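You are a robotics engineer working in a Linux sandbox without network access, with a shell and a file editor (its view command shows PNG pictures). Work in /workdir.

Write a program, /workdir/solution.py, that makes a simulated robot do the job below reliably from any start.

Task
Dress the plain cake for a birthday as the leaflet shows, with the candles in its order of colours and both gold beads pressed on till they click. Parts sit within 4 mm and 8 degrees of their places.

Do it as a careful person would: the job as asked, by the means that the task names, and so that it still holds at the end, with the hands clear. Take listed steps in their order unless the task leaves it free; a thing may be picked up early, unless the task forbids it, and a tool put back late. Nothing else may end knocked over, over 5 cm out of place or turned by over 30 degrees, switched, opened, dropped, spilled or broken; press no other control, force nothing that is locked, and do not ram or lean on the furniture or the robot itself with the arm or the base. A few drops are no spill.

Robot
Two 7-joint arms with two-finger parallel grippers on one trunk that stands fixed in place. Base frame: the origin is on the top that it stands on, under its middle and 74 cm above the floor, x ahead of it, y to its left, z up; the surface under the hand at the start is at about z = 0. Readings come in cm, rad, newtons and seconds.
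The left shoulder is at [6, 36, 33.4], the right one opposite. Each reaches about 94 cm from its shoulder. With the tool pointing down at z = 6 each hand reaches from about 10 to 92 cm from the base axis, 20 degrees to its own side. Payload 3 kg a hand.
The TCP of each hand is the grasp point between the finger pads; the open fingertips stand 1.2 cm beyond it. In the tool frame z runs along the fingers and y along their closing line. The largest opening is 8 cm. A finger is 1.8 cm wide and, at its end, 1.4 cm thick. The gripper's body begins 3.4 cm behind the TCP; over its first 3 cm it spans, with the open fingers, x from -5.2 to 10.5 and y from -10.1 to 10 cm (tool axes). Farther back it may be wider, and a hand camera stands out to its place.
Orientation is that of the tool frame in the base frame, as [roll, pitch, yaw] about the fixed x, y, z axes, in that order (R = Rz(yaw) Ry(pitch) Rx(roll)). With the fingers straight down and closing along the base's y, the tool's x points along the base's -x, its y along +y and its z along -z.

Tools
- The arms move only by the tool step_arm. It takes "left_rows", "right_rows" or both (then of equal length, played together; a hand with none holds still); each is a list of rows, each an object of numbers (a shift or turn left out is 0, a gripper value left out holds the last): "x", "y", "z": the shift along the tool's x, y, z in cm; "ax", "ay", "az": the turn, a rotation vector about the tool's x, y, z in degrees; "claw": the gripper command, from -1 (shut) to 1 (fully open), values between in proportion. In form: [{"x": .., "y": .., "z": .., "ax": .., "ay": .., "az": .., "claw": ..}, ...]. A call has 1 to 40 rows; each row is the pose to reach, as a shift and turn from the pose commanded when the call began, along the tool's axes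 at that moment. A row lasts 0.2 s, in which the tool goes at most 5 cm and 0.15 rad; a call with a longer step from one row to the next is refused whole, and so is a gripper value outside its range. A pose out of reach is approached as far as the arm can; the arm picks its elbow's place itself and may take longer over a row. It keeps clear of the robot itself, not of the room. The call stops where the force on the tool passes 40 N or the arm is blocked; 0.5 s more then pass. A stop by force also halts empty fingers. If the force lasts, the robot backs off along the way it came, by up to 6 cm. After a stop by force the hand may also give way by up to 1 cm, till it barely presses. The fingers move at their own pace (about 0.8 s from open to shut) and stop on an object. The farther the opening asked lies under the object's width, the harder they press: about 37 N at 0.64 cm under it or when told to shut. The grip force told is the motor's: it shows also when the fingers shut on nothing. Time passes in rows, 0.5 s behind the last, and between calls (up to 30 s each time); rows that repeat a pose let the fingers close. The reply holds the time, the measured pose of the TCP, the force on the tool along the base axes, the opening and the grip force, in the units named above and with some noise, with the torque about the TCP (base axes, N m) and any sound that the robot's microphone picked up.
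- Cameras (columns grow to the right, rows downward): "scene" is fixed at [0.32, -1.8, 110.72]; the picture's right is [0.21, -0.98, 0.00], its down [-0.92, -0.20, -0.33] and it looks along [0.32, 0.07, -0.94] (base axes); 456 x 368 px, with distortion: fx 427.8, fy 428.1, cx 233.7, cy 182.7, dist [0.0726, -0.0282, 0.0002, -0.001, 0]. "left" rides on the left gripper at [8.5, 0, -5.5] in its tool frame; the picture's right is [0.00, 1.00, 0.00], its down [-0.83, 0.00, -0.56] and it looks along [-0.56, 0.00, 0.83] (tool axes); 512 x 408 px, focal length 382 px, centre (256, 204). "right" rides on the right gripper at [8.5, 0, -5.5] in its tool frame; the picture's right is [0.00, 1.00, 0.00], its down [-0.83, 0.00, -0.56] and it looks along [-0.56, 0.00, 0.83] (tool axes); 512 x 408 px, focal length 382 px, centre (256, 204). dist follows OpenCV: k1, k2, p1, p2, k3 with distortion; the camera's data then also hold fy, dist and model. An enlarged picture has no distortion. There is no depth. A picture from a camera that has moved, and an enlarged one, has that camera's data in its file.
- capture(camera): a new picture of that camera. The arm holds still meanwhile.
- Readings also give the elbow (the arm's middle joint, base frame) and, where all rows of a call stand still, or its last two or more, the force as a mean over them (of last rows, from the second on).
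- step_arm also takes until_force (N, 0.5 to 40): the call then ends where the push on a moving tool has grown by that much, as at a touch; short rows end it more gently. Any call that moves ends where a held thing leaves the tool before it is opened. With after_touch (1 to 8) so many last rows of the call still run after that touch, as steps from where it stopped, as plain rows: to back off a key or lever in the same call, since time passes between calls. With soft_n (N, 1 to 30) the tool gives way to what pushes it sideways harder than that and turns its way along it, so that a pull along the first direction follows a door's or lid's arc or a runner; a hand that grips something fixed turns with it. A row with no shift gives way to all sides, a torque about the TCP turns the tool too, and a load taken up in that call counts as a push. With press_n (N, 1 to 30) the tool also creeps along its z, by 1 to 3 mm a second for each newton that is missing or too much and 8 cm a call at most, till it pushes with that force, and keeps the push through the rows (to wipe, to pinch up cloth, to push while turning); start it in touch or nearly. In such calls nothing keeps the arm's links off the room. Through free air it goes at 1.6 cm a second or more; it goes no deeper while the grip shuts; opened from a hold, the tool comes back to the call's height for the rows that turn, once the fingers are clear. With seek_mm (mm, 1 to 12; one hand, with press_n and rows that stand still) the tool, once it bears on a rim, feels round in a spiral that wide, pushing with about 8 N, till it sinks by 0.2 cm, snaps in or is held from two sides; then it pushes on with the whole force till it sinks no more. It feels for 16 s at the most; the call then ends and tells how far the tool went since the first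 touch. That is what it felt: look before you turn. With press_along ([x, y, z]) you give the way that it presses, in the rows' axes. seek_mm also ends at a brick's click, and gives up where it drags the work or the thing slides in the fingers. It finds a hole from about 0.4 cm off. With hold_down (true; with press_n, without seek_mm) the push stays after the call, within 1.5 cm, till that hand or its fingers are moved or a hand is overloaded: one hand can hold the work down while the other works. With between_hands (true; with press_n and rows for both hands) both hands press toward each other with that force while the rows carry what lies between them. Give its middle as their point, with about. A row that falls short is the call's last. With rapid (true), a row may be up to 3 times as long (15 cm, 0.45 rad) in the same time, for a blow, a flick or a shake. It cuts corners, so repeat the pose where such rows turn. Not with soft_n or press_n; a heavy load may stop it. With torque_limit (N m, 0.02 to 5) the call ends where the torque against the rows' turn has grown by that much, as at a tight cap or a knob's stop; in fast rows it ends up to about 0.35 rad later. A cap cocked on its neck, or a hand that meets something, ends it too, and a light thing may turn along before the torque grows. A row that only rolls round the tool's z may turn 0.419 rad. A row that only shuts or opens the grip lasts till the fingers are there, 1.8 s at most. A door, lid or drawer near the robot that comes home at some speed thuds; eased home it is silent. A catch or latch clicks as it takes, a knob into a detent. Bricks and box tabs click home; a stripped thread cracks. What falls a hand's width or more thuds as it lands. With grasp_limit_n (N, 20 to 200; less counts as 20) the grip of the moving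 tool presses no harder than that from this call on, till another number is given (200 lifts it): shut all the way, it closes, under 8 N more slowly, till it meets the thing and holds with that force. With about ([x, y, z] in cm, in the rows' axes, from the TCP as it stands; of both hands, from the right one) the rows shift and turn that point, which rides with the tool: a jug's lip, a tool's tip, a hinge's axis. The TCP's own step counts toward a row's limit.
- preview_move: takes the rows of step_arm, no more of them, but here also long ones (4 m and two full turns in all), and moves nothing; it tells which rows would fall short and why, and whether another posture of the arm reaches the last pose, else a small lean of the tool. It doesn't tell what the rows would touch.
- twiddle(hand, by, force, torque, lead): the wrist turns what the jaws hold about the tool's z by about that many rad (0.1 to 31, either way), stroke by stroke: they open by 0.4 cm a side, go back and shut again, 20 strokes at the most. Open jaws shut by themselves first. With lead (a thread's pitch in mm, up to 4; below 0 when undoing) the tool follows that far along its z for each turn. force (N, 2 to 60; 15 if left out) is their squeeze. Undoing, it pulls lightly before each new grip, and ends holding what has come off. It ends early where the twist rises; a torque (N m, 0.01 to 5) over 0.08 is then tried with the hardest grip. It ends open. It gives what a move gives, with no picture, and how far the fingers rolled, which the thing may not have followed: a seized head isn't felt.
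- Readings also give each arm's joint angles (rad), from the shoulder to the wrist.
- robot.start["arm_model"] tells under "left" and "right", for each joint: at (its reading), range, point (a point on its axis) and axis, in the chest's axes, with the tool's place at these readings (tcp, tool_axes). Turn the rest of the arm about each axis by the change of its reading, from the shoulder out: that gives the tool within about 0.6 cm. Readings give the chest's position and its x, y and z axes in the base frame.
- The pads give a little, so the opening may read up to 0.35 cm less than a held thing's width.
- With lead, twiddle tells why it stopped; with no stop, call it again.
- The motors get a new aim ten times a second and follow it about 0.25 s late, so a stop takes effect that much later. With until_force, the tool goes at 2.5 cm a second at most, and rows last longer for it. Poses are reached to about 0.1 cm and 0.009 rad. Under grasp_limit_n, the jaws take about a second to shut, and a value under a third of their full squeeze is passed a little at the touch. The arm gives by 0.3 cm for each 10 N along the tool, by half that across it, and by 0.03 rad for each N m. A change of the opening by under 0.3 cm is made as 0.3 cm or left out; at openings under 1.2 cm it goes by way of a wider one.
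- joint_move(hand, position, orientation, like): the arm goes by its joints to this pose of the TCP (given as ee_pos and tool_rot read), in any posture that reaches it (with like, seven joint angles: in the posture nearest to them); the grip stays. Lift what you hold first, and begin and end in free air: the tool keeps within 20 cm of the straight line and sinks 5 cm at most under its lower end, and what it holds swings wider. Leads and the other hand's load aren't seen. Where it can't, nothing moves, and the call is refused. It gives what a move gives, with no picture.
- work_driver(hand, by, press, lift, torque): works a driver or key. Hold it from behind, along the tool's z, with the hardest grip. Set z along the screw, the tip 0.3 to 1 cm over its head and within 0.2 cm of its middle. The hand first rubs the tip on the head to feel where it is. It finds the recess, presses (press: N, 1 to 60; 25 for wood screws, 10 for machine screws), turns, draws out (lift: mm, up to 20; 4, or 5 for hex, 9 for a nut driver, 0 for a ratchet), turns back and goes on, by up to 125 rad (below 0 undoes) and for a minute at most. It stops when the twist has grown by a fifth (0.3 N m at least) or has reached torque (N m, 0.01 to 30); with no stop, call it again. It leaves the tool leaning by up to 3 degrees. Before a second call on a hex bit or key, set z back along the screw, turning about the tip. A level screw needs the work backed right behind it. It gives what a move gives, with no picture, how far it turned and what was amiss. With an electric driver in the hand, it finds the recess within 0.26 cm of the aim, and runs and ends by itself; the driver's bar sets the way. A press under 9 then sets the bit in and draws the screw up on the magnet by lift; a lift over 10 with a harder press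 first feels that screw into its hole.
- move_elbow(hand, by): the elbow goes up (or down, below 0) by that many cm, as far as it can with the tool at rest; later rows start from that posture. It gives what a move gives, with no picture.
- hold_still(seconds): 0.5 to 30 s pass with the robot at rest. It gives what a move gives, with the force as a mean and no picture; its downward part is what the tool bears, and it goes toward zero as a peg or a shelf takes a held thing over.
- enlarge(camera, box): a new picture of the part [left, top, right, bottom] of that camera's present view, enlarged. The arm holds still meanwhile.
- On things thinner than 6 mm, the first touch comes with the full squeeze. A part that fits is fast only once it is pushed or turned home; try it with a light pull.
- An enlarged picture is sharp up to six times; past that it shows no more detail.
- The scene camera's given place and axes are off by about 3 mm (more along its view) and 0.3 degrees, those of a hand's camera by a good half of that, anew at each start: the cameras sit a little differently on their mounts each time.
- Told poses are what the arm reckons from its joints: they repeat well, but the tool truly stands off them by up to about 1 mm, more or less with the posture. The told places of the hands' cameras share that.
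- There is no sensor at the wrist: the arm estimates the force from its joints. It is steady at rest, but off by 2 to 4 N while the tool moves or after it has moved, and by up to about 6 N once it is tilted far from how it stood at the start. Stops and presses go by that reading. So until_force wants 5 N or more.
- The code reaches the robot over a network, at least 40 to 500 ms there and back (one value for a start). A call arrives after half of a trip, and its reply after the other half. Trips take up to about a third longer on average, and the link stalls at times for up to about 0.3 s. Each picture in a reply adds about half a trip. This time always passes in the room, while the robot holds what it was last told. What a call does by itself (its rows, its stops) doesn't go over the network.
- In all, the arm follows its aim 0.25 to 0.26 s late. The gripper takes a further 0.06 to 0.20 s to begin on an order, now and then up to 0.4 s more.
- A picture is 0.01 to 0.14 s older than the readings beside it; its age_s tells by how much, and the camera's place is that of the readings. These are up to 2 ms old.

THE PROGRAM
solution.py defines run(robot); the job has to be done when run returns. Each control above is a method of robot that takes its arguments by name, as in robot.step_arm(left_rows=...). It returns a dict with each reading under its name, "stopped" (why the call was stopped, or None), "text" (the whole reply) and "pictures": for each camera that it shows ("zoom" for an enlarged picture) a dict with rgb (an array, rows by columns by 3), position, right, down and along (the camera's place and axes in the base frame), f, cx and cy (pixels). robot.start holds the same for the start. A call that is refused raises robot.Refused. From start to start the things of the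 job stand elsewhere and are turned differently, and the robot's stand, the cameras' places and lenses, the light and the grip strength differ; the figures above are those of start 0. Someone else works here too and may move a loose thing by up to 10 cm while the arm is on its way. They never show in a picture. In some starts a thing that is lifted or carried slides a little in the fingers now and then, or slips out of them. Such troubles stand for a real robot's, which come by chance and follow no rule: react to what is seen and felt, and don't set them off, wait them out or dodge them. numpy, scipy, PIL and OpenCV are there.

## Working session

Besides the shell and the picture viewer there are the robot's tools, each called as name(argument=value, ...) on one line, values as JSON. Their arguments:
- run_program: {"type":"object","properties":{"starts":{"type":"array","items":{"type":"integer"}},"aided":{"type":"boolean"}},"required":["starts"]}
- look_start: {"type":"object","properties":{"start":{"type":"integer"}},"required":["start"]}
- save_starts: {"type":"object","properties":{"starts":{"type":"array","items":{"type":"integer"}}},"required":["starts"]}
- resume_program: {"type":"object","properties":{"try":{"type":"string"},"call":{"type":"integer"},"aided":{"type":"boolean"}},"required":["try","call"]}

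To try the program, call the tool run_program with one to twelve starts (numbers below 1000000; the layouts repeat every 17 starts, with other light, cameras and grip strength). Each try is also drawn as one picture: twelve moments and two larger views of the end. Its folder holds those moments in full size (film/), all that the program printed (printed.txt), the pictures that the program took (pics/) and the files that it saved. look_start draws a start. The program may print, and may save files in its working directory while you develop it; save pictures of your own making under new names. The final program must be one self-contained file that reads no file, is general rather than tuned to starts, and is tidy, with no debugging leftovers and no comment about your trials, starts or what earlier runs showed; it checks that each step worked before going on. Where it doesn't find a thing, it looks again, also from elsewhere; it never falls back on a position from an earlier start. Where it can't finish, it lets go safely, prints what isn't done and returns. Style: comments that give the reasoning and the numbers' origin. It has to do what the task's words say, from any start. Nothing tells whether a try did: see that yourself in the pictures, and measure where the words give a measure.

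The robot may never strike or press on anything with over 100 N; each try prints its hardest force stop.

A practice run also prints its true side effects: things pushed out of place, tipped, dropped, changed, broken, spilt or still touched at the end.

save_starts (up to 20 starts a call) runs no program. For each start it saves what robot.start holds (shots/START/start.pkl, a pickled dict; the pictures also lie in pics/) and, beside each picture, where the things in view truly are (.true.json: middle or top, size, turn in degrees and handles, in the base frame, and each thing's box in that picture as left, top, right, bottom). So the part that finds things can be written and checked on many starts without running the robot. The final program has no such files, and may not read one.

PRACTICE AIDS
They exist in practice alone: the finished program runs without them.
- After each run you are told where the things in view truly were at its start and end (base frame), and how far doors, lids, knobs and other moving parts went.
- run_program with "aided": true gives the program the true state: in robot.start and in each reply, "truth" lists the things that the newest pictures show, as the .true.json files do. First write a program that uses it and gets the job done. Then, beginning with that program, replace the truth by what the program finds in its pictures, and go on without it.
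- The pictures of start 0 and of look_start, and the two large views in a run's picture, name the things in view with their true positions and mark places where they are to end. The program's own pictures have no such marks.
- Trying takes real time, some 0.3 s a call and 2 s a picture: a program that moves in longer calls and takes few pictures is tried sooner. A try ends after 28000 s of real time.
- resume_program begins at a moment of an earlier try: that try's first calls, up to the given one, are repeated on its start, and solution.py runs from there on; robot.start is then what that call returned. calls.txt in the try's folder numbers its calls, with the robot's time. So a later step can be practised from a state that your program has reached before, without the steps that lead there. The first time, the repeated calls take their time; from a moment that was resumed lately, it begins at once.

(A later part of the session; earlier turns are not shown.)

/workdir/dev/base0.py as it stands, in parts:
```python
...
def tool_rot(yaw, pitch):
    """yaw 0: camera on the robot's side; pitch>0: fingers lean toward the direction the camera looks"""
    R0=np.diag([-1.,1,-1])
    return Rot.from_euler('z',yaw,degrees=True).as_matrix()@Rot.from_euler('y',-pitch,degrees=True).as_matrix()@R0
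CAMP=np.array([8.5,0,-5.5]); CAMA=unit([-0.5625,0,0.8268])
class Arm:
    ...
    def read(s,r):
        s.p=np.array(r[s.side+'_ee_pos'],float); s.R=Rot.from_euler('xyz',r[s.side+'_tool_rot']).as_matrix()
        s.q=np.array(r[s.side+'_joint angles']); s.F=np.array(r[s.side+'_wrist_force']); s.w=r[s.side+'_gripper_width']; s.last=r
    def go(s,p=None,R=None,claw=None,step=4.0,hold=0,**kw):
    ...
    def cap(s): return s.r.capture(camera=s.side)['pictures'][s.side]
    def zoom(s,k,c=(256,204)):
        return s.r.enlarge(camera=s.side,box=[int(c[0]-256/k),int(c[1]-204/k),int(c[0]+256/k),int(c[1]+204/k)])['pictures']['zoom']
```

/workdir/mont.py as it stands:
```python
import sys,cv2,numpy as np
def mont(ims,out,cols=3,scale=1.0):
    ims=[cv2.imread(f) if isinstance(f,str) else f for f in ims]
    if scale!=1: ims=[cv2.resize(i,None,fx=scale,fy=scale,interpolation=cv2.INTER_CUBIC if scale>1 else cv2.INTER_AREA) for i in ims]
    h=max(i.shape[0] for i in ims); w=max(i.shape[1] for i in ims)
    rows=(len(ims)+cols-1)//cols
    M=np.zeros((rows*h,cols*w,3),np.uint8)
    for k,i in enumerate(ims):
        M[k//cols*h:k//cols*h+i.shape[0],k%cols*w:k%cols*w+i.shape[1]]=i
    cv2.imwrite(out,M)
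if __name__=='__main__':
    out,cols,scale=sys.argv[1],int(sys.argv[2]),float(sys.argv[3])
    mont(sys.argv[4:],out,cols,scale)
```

View /workdir/v/a.png

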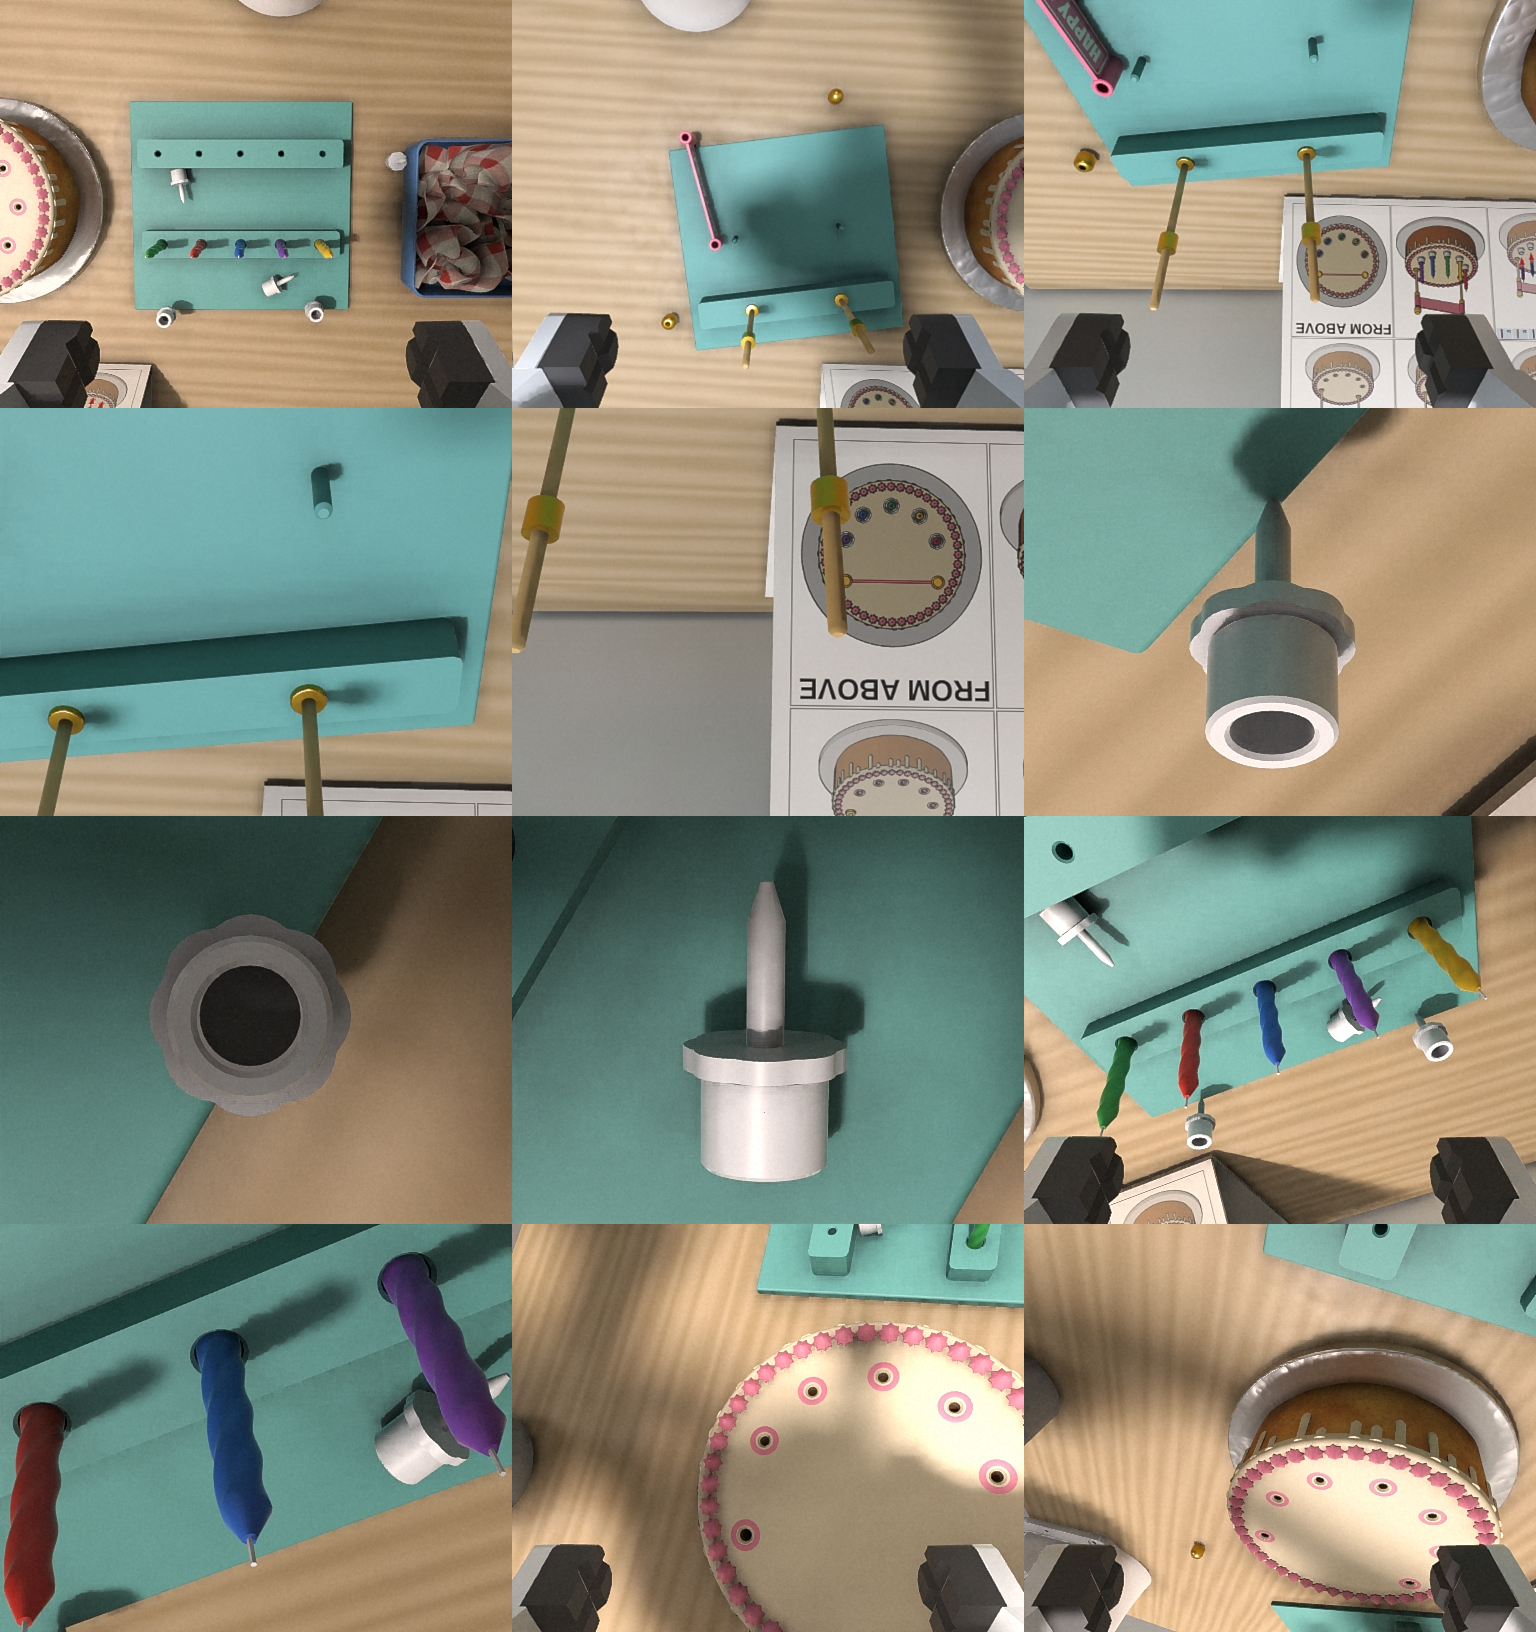

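```bash
cd /workdir; cat > dev/kin0.py <<'EOF'
def Rz(a):
    a=np.asarray(a,float); c,s,o=np.cos(a),np.sin(a),np.zeros_like(a)
    return np.stack([c,-s,o,s,c,o,o,o,o+1],-1).reshape(a.shape+(3,3))
def Ry(a):
    a=np.asarray(a,float); c,s,o=np.cos(a),np.sin(a),np.zeros_like(a)
    return np.stack([c,o,s,o,o+1,o,-s,o,c],-1).reshape(a.shape+(3,3))
UPPER=np.array([8.25,0,31.6]); FORE=np.array([-8.25,0,38.4]); WRIST=np.array([-8.8,0,20.7])
LIM=np.array([[-2.86234, 2.86234], [-1.72788, 1.72788], [-2.86234, 2.86234], [0.10472, 3.03687], [-2.86234, 2.86234], [-0.57596, 3.12414], [-3.64774, 2.07694]])
def sgn(side): return np.array([-1,1,-1,1,-1,1,-1.]) if side=='left' else np.ones(7)
def sh(side): return np.array([6,36. if side=='left' else -36,33.39])
def fk(side,q):
    q=np.asarray(q)*sgn(side)
    R3=Rz(q[...,0])@Ry(q[...,1])@Rz(q[...,2]); E=sh(side)+R3@UPPER
    R4=R3@Ry(q[...,3]); W=E+R4@FORE
    R6=R4@Rz(q[...,4])@Ry(q[...,5])
    return W+R6@WRIST, R6@Rz(q[...,6]), E, W
def ik(side,p,R,n=120):
    q7=np.linspace(LIM[6,0],LIM[6,1],n)*sgn(side)[6]
    R6=R@Rz(-q7); d=p-R6@WRIST-sh(side); v=np.einsum('nij,ni->nj',R6,d)
    a,b=np.linalg.norm(UPPER),np.linalg.norm(FORE)
    with np.errstate(invalid='ignore'):
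        q4=np.arccos(((d*d).sum(1)-a*a-b*b)/(2*a*b))+np.arctan2(UPPER[0],UPPER[2])-np.arctan2(FORE[0],FORE[2])
        u=Ry(-q4)@UPPER+FORE
        s=np.arcsin(-v[:,1]/u[:,0])
    out=[]
    for q5 in (s,np.where(s>0,np.pi-s,-np.pi-s)):
        q6=np.arctan2(u[:,0]*np.cos(q5),u[:,2])-np.arctan2(v[:,0],v[:,2]); q6=(q6+1.8)%(2*np.pi)-1.8
        R3=R6@Ry(-q6)@Rz(-q5)@Ry(-q4)
        for k in (1,-1):
            q2=k*np.arccos(np.clip(R3[:,2,2],-1,1)); q1=np.arctan2(k*R3[:,1,2],k*R3[:,0,2]); q3=np.arctan2(k*R3[:,2,1],-k*R3[:,2,0])
            out.append(np.stack([q1,q2,q3,q4,q5,q6,q7],1))
    q=np.vstack(out)*sgn(side)
    return q[((q>LIM[:,0]+0.05)&(q<LIM[:,1]-0.05)).all(1)]
def best_ik(side,p,R):
    q=ik(side,np.array(p,float),R,400)
    if not len(q): return None
    _,_,E,W=fk(side,q)
    m=np.minimum(q-LIM[:,0],LIM[:,1]-q)
    c=(0.02/m).sum(1)+0.1*(q[:,0]**2+q[:,2]**2+q[:,4]**2)-0.05*E[:,2]
    return q[np.argmin(c)]
def jm(s,p,R,q=None):
    if q is None: q=best_ik(s.side,p,R)
    if q is None: print('NO IK',s.side,p); return False
    try: r=s.r.joint_move(hand=s.side,position=[float(x) for x in p],orientation=[float(x) for x in Rot.from_matrix(R).as_euler('xyz')],like=[float(x) for x in q])
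    except s.r.Refused as e:
        print('refused',p,e); return False
    s.read(r); s.cp,s.cR=np.array(p,float),R.copy()
    print(s.side,'jm',np.array(p),'err',s.p-p,'rot',np.degrees(Rot.from_matrix(s.R@R.T).as_rotvec()),'q',q,'dq',s.q-q,'stop',r['stopped'],'t',r['time'])
    return True
def jlook(s,target,yaw,pitch,dist):
    R=tool_rot(yaw,pitch)
    return jm(s,np.array(target)-R@(CAMP+CAMA*dist),R)
Arm.jm=jm; Arm.jlook=jlook
EOF
cat dev/base0.py dev/kin0.py > dev/t.py; cat >> dev/t.py <<'EOF'
for i in range(0,17,4):
    s=pickle.load(open(f'shots/{i}/start.pkl','rb'))
    for side in ('left','right'):
        m=s['arm_model'][side]; q=np.array(m['at']); p,R,E,W=fk(side,q)
        Q=ik(side,p,R,2000); k=np.abs(Q-q).max(1).argmin()
        print(side,p-s[side+'_ee_pos'],E-s[side+'_elbow'],np.abs(Q[k]-q).max(),np.abs(fk(side,Q)[0]-p).max(),m['point'][0],m['range'][6])
EOF
python3 dev/t.py
cat dev/base0.py dev/kin0.py > solution.py; cat >> solution.py <<'EOF'
def run(robot):
    L=Arm(robot,'left'); Rr=Arm(robot,'right')
    Rr.jm([42,-30,42],tool_rot(0,0)); L.jm([42,35,42],tool_rot(0,0))
    print(Rr.last['text'])
    # left camera looks level toward -y
    L.jlook([42,-25,46],-90,56,48)
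    for yaw in (0,90,-90,170):
        Rr.jm([42,-25,38],tool_rot(yaw,0)); L.cap(); L.zoom(2.2,(256,170))
    Rr.jm([42,-25,38],tool_rot(90,0))
    Rr.go(claw=-1,hold=5); L.zoom(5,(256,150)); Rr.cap(); Rr.zoom(4,(256,357))
    Rr.go(claw=-0.5,hold=5); L.zoom(5,(256,150)); Rr.cap()
    Rr.jm([42,-25,38],tool_rot(0,0)); L.zoom(5,(256,150))
    Rr.jm([42,-25,45],tool_rot(90,75)); L.cap()
    for i in range(4):
        Rr.go(Rr.cp+[0,0,1.0*(-1)**i]); print(Rr.q)
    Rr.jm([42,-45,42],tool_rot(0,0))
    L.jlook([5,0,30],-130,40,55); L.cap()
    L.jlook([5,0,60],-130,70,55); L.cap()
    print(robot.preview_move(left_rows=[dict(z=20),dict(z=60)])['text'])
EOF
```

```text
left [ 0.006 -0.01  -0.014] [-0.015  0.012  0.011] 0.003366628481444228 5.684341886080802e-14 [6.0, 36.0, 0.0] [-3.64774, 2.07694]
right [ 0.001 -0.024 -0.001] [-0.006 -0.016 -0.015] 0.012642561422958082 1.3500311979441904e-13 [6.0, -36.0, 0.0] [-3.64774, 2.07694]
left [ 0.009  0.014 -0.032] [ 0.024 -0.004 -0.061] 0.000915025302914655 1.8829382497642655e-13 [6.0, 36.0, 0.0] [-3.64774, 2.07694]
right [ 0.012 -0.009  0.007] [-0.012  0.01  -0.046] 0.0037941193181348226 1.1013412404281553e-13 [6.0, -36.0, 0.0] [-3.64774, 2.07694]
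left [-0.007  0.006 -0.016] [ 0.011 -0.017  0.022] 0.0012516624370124407 5.684341886080802e-14 [6.0, 36.0, 0.0] [-3.64774, 2.07694]
right [-0.     0.     0.015] [-0.015 -0.03  -0.04 ] 0.0003146743112851947 1.1723955140041653e-13 [6.0, -36.0, 0.0] [-3.64774, 2.07694]
left [ 0.008 -0.029 -0.019] [ 0.067  0.035 -0.041] 0.0028090633896163536 4.263256414560601e-14 [6.0, 36.0, 0.0] [-3.64774, 2.07694]
right [ 0.002 -0.004  0.002] [-0.033 -0.016 -0.066] 0.012053322051466087 1.7053025658242404e-13 [6.0, -36.0, 0.0] [-3.64774, 2.07694]
left [-0.006 -0.024  0.001] [ 0.024 -0.006  0.013] 0.0021198353933668534 4.263256414560601e-14 [6.0, 36.0, 0.0] [-3.64774, 2.07694]
right [ 0.006  0.012 -0.012] [-0.019  0.042 -0.014] 0.00812539537395951 1.3500311979441904e-13 [6.0, -36.0, 0.0] [-3.64774, 2.07694]
```

run_program(starts=[0])

```text
start 0: the program ran to its end; ended at 54 s after 37 calls; force stops 0; side effects: none; picture: runs/005_start0/film.png
truly, at the start (base frame, cm): iced plain cake middle [33.9, 4.0, 3.8], turned -179.0 degrees; candle holder middle [42.9, 35.9, 1.9], turned -160.0 degrees; red candle middle [38.5, 27.1, 4.4], turned -90.0 degrees; candle holder middle [45.7, 39.6, 2.7], turned -57.0 degrees; yellow candle middle [38.5, 40.3, 4.4], turned -90.0 degrees; candle holder middle [29.2, 48.9, 1.9], turned -16.0 degrees; green candle middle [38.5, 22.7, 4.4], turned -90.0 degrees; candle holder middle [32.0, 24.9, 1.9], turned 97.0 degrees; blue candle middle [38.5, 31.5, 4.4], turned -90.0 degrees; candle holder middle [46.3, 23.3, 2.7], turned -150.0 degrees; purple candle middle [38.5, 35.9, 4.4], turned -90.0 degrees; banner pole middle [43.3, -19.6, 8.4], turned -83.0 degrees; banner pole middle [44.6, -29.6, 8.4], turned -83.0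 degrees; birthday banner middle [31.2, -35.1, 2.3], turned 15.0 degrees; pole bead middle [20.5, -20.1, 0.9], turned 62.0 degrees; pole bead middle [46.7, -39.4, 0.9], turned 80.0 degrees
truly, at the end (base frame, cm): iced plain cake middle [33.9, 4.0, 3.8], turned -179.0 degrees; candle holder middle [42.9, 35.9, 1.9], turned -160.0 degrees; red candle middle [38.5, 27.1, 4.4], turned -90.0 degrees; candle holder middle [45.7, 39.6, 2.7], turned -57.0 degrees; yellow candle middle [38.5, 40.3, 4.4], turned -90.0 degrees; candle holder middle [29.2, 48.9, 1.9], turned -16.0 degrees; green candle middle [38.5, 22.7, 4.4], turned -90.0 degrees; candle holder middle [32.0, 24.9, 1.9], turned 97.0 degrees; blue candle middle [38.5, 31.5, 4.4], turned -90.0 degrees; candle holder middle [46.3, 23.3, 2.7], turned -150.0 degrees; purple candle middle [38.5, 35.9, 4.4], turned -90.0 degrees; banner pole middle [43.3, -19.6, 8.4], turned -83.0 degrees; banner pole middle [44.6, -29.6, 8.4], turned -83.0 degrees; birthday banner middle [31.2, -35.1, 2.3], turned 15.0 degrees; pole bead middle [20.5, -20.1, 0.9], turned 62.0 degrees; pole bead middle [46.7, -39.4, 0.9], turned 80.0 degrees
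.043 -0.109 -0.027] q [ 0.229 -0.568  0.059  2.497  0.034  1.212 -2.701] dq [ 0.014 -0.001 -0.012  0.002 -0.008 -0.002  0.006] stop None t 25.4
right jm [ 42 -25  38] err [-0.04  0.02 -0.05] rot [-0.115 -0.034  0.103] q [ 0.218 -0.568  0.067  2.497  0.039  1.212 -1.309] dq [ 0.009  0.001 -0.006  0.001 -0.004 -0.001  0.002] stop None t 28.8
right go [ 42. -25.  38.] err [-0.04  0.02 -0.06] rot [-0.115  0.034  0.217] F [1.4 0.  2.3] w 0.0 stop None t 31.3
right go [ 42. -25.  38.] err [-0.04  0.02 -0.02] rot [-0.115  0.034  0.217] F [0.8 0.8 2.4] w 2.01 stop None t 34.4
right jm [ 42 -25  38] err [-0.03  0.01  0.05] rot [-0.034  0.    -0.091] q [ 0.203 -0.569  0.081  2.497  0.046  1.213  0.255] dq [-0.011 -0.002  0.01   0.001  0.006  0.    -0.004] stop None t 38.0
right jm [ 42 -25  45] err [ 0.   -0.01 -0.03] rot [-0.229  0.099 -0.048] q [-0.133 -0.521 -0.113  2.568  1.183  1.624 -2.084] dq [ 0.023 -0.004 -0.018  0.001 -0.008 -0.013  0.007] stop None t 42.3
right go [ 42. -25.  46.] err [-0.02 -0.01  0.01] rot [-0.343  0.131 -0.109] F [2.4 1.6 2.9] w 2.01 stop None t 43.5
[-0.108 -0.536 -0.133  2.555  1.173  1.62  -2.053]
right go [ 42. -25.  45.] err [-0.02  0.01  0.03] rot [-0.228  0.159  0.001] F [1.7 0.7 4.1] w 2.01 stop None t 44.4
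[-0.106 -0.525 -0.134  2.569  1.175  1.611 -2.075]
right go [ 42. -25.  46.] err [-0.02  0.03 -0.03] rot [-0.343  0.161  0.001] F [2.9 0.2 3.6] w 2.01 stop None t 45.3
[-0.105 -0.536 -0.134  2.555  1.173  1.618 -2.053]
right go [ 42. -25.  45.] err [-0.04 -0.01  0.03] rot [-0.228  0.159  0.001] F [3.2 1.4 3.7] w 2.01 stop None t 46.2
[-0.103 -0.525 -0.136  2.569  1.173  1.609 -2.075]
right jm [ 42 -45  42] err [-0.03 -0.04  0.02] rot [0.206 0.    0.034] q [-0.186 -0.598 -0.048  2.417 -0.028  1.322 -0.219] dq [-0.006  0.001  0.003 -0.001  0.005  0.001 -0.004] stop None t 49.6
left jm [32.565 32.85  46.199] err [-0.055  0.01  -0.009] rot [-0.039 -0.058 -0.037] q [-0.15  -0.599 -0.066  2.326  0.41   1.957 -2.414] dq [-0.005 -0.001  0.003  0.002  0.     0.001 -0.003] stop None t 51.5
left jm [34.078 34.654 52.588] err [ 0.002 -0.004 -0.008] rot [ 0.231 -0.236 -0.124] q [-0.213 -0.301 -0.178  2.086  0.668  2.39  -2.385] dq [ 0.03  -0.003 -0.024  0.001 -0.005 -0.008  0.004] stop None t 53.2
left hand would fall short: row 2 (row 2: joint 4 at its end (1 is at the shoulder); short by 19.0 cm and 0.0 rad; no clear posture reaches the last pose from here; it does with the tool turned by [0.122, 0.14, -0.489] rad about the base axes)
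```

```bash
cd /workdir; P=runs/005_start0/pics; ls $P | grep png | tr '\n' ' '; head -30 runs/005_start0/printed.txt | cut -c1-250 | grep jm; python3 mont.py v/a.png 3 1 $(ls $P/*.png | tail -n +4 | head -9);  python3 mont.py v/b.png 3 1 $(ls $P/*.png | tail -n +13)
```

```text
000_left.png 000_right.png 000_scene.png 006_left.png 007_zoom.png 009_left.png 010_zoom.png 014_left.png 015_zoom.png 018_left.png 019_zoom.png 023_zoom.png 024_right.png 025_zoom.png 027_zoom.png 028_right.png 031_zoom.png 033_left.png 042_left.png 044_left.png right jm [ 42 -30  42] err [-0.02 -0.02  0.04] rot [ 0.091 -0.172  0.091] q [ 0.111 -0.618  0.044  2.431  0.026  1.328  0.14 ] dq [ 0.001 -0.003 -0.002  0.002  0.002 -0.002 -0.002] stop None t 1.6
left jm [42 35 42] err [-0.01  0.02  0.  ] rot [ 0.206  0.057 -0.091] q [ 0.022 -0.633  0.004  2.442  0.003  1.333  0.025] dq [ 0.002  0.001 -0.001 -0.    -0.005  0.     0.001] stop None t 3.9
left jm [42.    13.687 49.78 ] err [ 0.06  -0.047 -0.04 ] rot [-0.093 -0.115  0.182] q [ 0.249 -0.613 -0.032  2.444  1.004  1.24  -1.668] dq [ 0.027 -0.    -0.019  0.003 -0.007 -0.015  0.005] stop None t 7.8
right jm [ 42 -25  38] err [0.04 0.05 0.  ] rot [-0.091 -0.     0.091] q [ 0.203 -0.569  0.081  2.497  0.046  1.213  0.255] dq [-0.004  0.002  0.005 -0.001  0.003  0.    -0.004] stop None t 8.8
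right jm [ 42 -25  38] err [ 0.01  0.   -0.01] rot [-0.     0.091  0.16 ] q [ 0.218 -0.568  0.067  2.497  0.039  1.212 -1.309] dq [ 0.028  0.003 -0.023 -0.001 -0.013  0.001  0.009] stop None t 12.4
right jm [ 42 -25  38] err [ 0.01  0.01 -0.01] rot [ 0.115 -0.034  0.069] q [ 0.092 -0.576  0.176  2.496  0.102  1.217  1.776] dq [-0.027 -0.003  0.023  0.     0.017 -0.001 -0.017] stop None t 18.0
right jm [ 42 -25  38] err [-0.03 -0.01 -0.02] rot [-0.043 -0.109 -0.027] q [ 0.229 -0.568  0.059  2.497  0.034  1.212 -2.701] dq [ 0.014 -0.001 -0.012  0.002 -0.008 -0.002  0.006] stop None t 25.4
right jm [ 42 -25  38] err [-0.04  0.02 -0.05] rot [-0.115 -0.034  0.103] q [ 0.218 -0.568  0.067  2.497  0.039  1.212 -1.309] dq [ 0.009  0.001 -0.006  0.001 -0.004 -0.001  0.002] stop None t 28.8
right jm [ 42 -25  38] err [-0.03  0.01  0.05] rot [-0.034  0.    -0.091] q [ 0.203 -0.569  0.081  2.497  0.046  1.213  0.255] dq [-0.011 -0.002  0.01   0.001  0.006  0.    -0.004] stop None t 38.0
```

View /workdir/v/a.png

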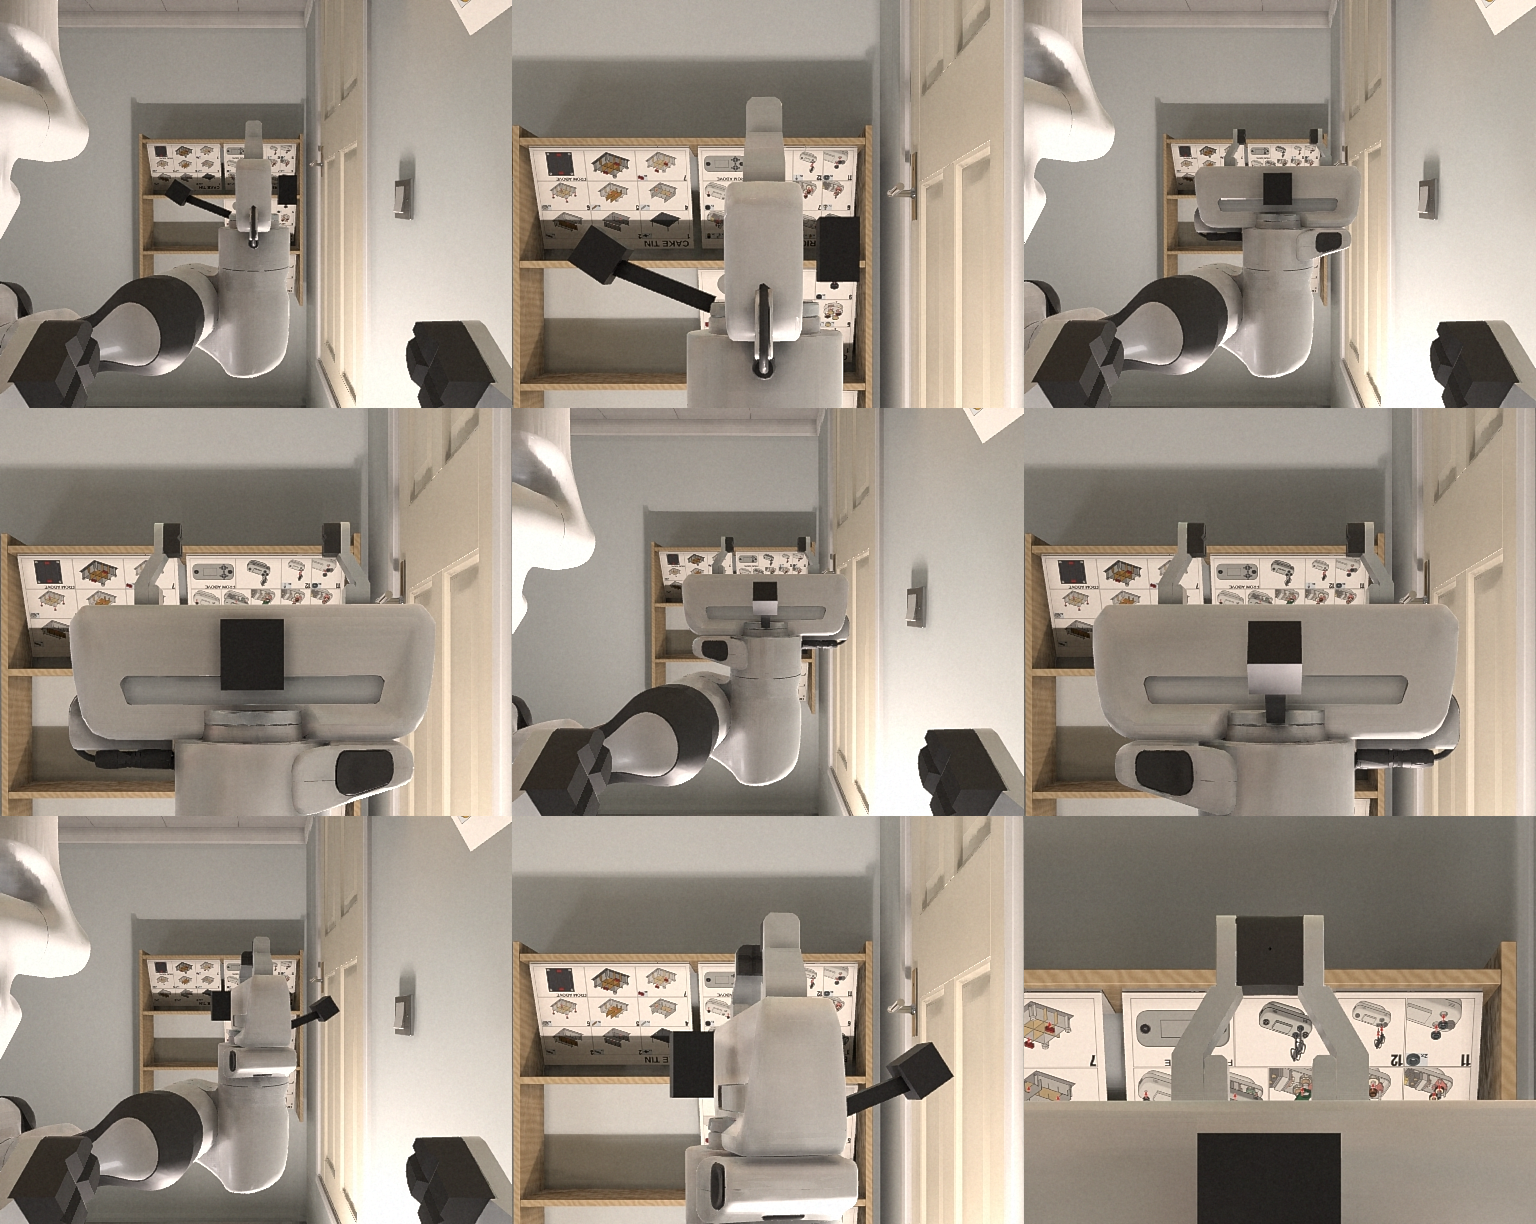

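View /workdir/v/b.png

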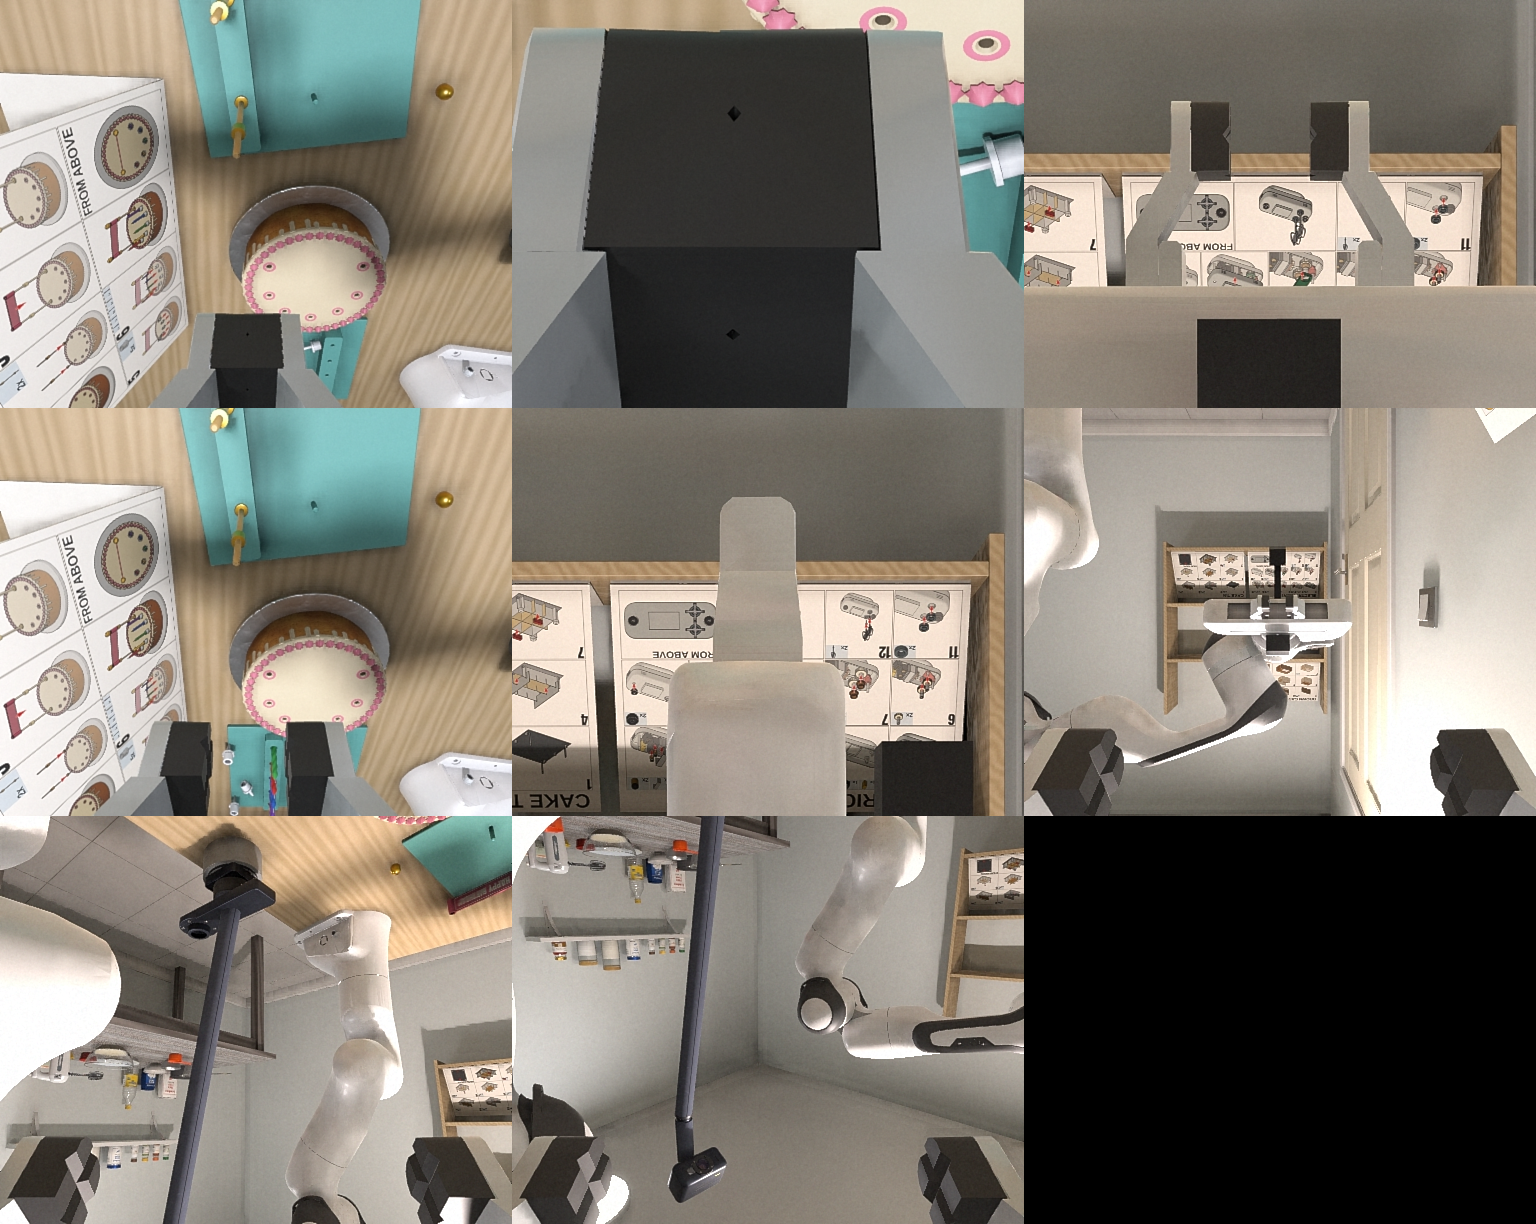

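```bash
cd /workdir; cat dev/base0.py dev/kin0.py > solution.py; cat >> solution.py <<'EOF'
def proj(pic,P):
    d=np.asarray(P)-pic['position']; z=d@pic['along']
    return np.stack([pic['cx']+pic['f']*(d@pic['right'])/z,pic['cy']+pic['f']*(d@pic['down'])/z],-1)
def run(robot):
    L=Arm(robot,'left'); Rr=Arm(robot,'right')
    Rr.jm([42,-30,42],tool_rot(0,0)); L.jm([42,35,42],tool_rot(0,0))
    Rr.zoom(4,(440,350))
    Rr.jm([42,-15,45],tool_rot(90,79))
    L.jlook([42,-15,45],-90,40,22); p=L.cap(); L.zoom(6,proj(p,[46,-15,45]))
    Rr.jm([42,-15,45],tool_rot(50,60)); p=L.cap(); L.zoom(6,proj(p,Rr.p+4*Rr.R[:,1]));  L.zoom(6,proj(p,Rr.p-4*Rr.R[:,1]))
    L.jm([42,35,42],tool_rot(0,0))
    Rr.jm([35,-25,35],tool_rot(90,0))
    Rr.jlook([31.2,-35.1,2.3],105,20,24); Rr.zoom(1.6)
    Rr.jm([32,-30,25],tool_rot(0,0))
    Rr.jlook([31.2,-35.1,2.3],-75,20,24); Rr.zoom(1.6)
    Rr.jlook([31.2,-35.1,2.3],-75,-34,26); Rr.zoom(1.7)
    Rr.jlook([20.5,-20.1,0.9],90,25,22); Rr.zoom(6)
    Rr.jm([35,-25,30],tool_rot(90,0))
    Rr.jlook([46.7,-39.4,0.9],0,-34,30); Rr.zoom(6)
    Rr.jlook([46.7,-39.4,0.9],0,10,35); Rr.zoom(6)
EOF
```

```text
(no output)
```

run_program(starts=[0], aided=true)

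```text
start 0: the program ran to its end; ended at 37 s after 25 calls; force stops 0; side effects: none; picture: runs/006_start0/film.png
truly, at the start (base frame, cm): iced plain cake middle [33.9, 4.0, 3.8], turned -179.0 degrees; candle holder middle [42.9, 35.9, 1.9], turned -160.0 degrees; red candle middle [38.5, 27.1, 4.4], turned -90.0 degrees; candle holder middle [45.7, 39.6, 2.7], turned -57.0 degrees; yellow candle middle [38.5, 40.3, 4.4], turned -90.0 degrees; candle holder middle [29.2, 48.9, 1.9], turned -16.0 degrees; green candle middle [38.5, 22.7, 4.4], turned -90.0 degrees; candle holder middle [32.0, 24.9, 1.9], turned 97.0 degrees; blue candle middle [38.5, 31.5, 4.4], turned -90.0 degrees; candle holder middle [46.3, 23.3, 2.7], turned -150.0 degrees; purple candle middle [38.5, 35.9, 4.4], turned -90.0 degrees; banner pole middle [43.3, -19.6, 8.4], turned -83.0 degrees; banner pole middle [44.6, -29.6, 8.4], turned -83.0 degrees; birthday banner middle [31.2, -35.1, 2.3], turned 15.0 degrees; pole bead middle [20.5, -20.1, 0.9], turned 62.0 degrees; pole bead middle [46.7, -39.4, 0.9], turned 80.0 degrees
truly, at the end (base frame, cm): iced plain cake middle [33.9, 4.0, 3.8], turned -179.0 degrees; candle holder middle [42.9, 35.9, 1.9], turned -160.0 degrees; red candle middle [38.5, 27.1, 4.4], turned -90.0 degrees; candle holder middle [45.7, 39.6, 2.7], turned -57.0 degrees; yellow candle middle [38.5, 40.3, 4.4], turned -90.0 degrees; candle holder middle [29.2, 48.9, 1.9], turned -16.0 degrees; green candle middle [38.5, 22.7, 4.4], turned -90.0 degrees; candle holder middle [32.0, 24.9, 1.9], turned 97.0 degrees; blue candle middle [38.5, 31.5, 4.4], turned -90.0 degrees; candle holder middle [46.3, 23.3, 2.7], turned -150.0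 degrees; purple candle middle [38.5, 35.9, 4.4], turned -90.0 degrees; banner pole middle [43.3, -19.6, 8.4], turned -83.0 degrees; banner pole middle [44.6, -29.6, 8.4], turned -83.0 degrees; birthday banner middle [31.2, -35.1, 2.3], turned 15.0 degrees; pole bead middle [20.5, -20.1, 0.9], turned 62.0 degrees; pole bead middle [46.7, -39.4, 0.9], turned 80.0 degrees
  0.091] q [ 0.111 -0.618  0.044  2.431  0.026  1.328  0.14 ] dq [ 0.001 -0.003 -0.002  0.002  0.002 -0.002 -0.002] stop None t 1.6
left jm [42 35 42] err [-0.01  0.02  0.  ] rot [ 0.206  0.057 -0.091] q [ 0.022 -0.633  0.004  2.442  0.003  1.333  0.025] dq [ 0.002  0.001 -0.001 -0.    -0.005  0.     0.001] stop None t 3.9
right jm [ 42 -15  45] err [ 0.01 -0.01  0.02] rot [-0.101  0.216 -0.113] q [ 0.036 -0.541  0.013  2.624  1.432  1.439 -2.07 ] dq [ 0.027 -0.002 -0.022  0.001 -0.006 -0.015  0.007] stop None t 8.0
left jm [42.    -3.875 52.23 ] err [ 0.02   0.055 -0.03 ] rot [-0.107  0.07   0.01 ] q [ 0.51  -0.337  0.163  2.115  0.708  0.998 -1.18 ] dq [ 0.029  0.    -0.025  0.002 -0.008 -0.005  0.004] stop None t 11.3
right jm [ 42 -15  45] err [ 0.03 -0.04 -0.05] rot [-0.192 -0.123  0.02 ] q [ 0.584 -0.831  0.005  2.817  1.11   0.278 -1.237] dq [ 0.013 -0.002 -0.012  0.003 -0.016 -0.011  0.007] stop None t 14.3
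left jm [42 35 42] err [-0.01  0.01 -0.02] rot [0.091 0.229 0.034] q [ 0.022 -0.633  0.004  2.442  0.003  1.333  0.025] dq [-0.003  0.003  0.003 -0.002  0.     0.002 -0.001] stop None t 18.4
right jm [ 35 -25  35] err [ 0.   -0.07 -0.01] rot [ 0.001  0.32  -0.241] q [ 0.292 -0.791  0.062  2.72   0.047  1.212 -1.252] dq [ 0.003  0.002 -0.006 -0.001 -0.003  0.004  0.004] stop None t 20.7
right jm [ 33.686 -44.377  14.068] err [-0.016  0.007 -0.028] rot [-0.164 -0.067  0.106] q [-0.272 -0.267 -0.141  2.919  0.353  0.739 -2.529] dq [ 0.01  -0.002 -0.007  0.003 -0.006 -0.004  0.005] stop None t 23.3
right jm [ 32 -30  25] err [ 0.02  0.05 -0.05] rot [ 0.091 -0.115 -0.023] q [-0.369 -1.027  0.678  2.985  0.628  1.151 -0.262] dq [ 0.008  0.004 -0.006  0.001 -0.003 -0.006  0.005] stop None t 27.6
NO IK right [ 28.714 -25.823  14.068]
right jm [ 32.201 -38.836  18.987] err [-0.011 -0.054 -0.007] rot [ 0.095 -0.004  0.004] q [-0.278 -0.419 -0.117  2.904  0.478  1.083  0.613] dq [ 0.002  0.002 -0.003 -0.002 -0.002  0.001 -0.   ] stop None t 30.0
refused [ 20.5   -28.975  10.763] it found no way there; nothing moved
right jm [ 35 -25  30] err [ 0.   -0.02  0.  ] rot [ 0.115 -0.091  0.332] q [ 0.317 -0.745  0.045  2.824  0.035  1.062 -1.237] dq [ 0.013 -0.    -0.014  0.002 -0.011 -0.003  0.001] stop None t 34.1
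right jm [ 50.551 -39.4    21.587] err [-0.011 -0.02  -0.017] rot [-0.076 -0.081 -0.04 ] q [-0.061  0.206 -0.     2.08  -0.034  1.448 -0.047] dq [ 0.064 -0.    -0.066  0.002  0.01  -0.003 -0.009] stop None t 36.6
NO IK right [ 31.613 -39.4    22.039]
```

```bash
cd /workdir; cat > last.sh <<'EOF'
ls -d /workdir/runs/* | sort -t/ -k4 -n | tail -1
EOF
P=$(sh last.sh)/pics; ls $P | grep png | tr '\n' ' '; python3 mont.py v/a.png 3 1 $(ls $P/*zoom.png)
```

```text
000_left.png 000_right.png 000_scene.png 003_zoom.png 007_left.png 008_zoom.png 011_left.png 012_zoom.png 013_zoom.png 018_zoom.png 021_zoom.png 023_zoom.png 025_zoom.png 029_zoom.png 030_zoom.png 
```

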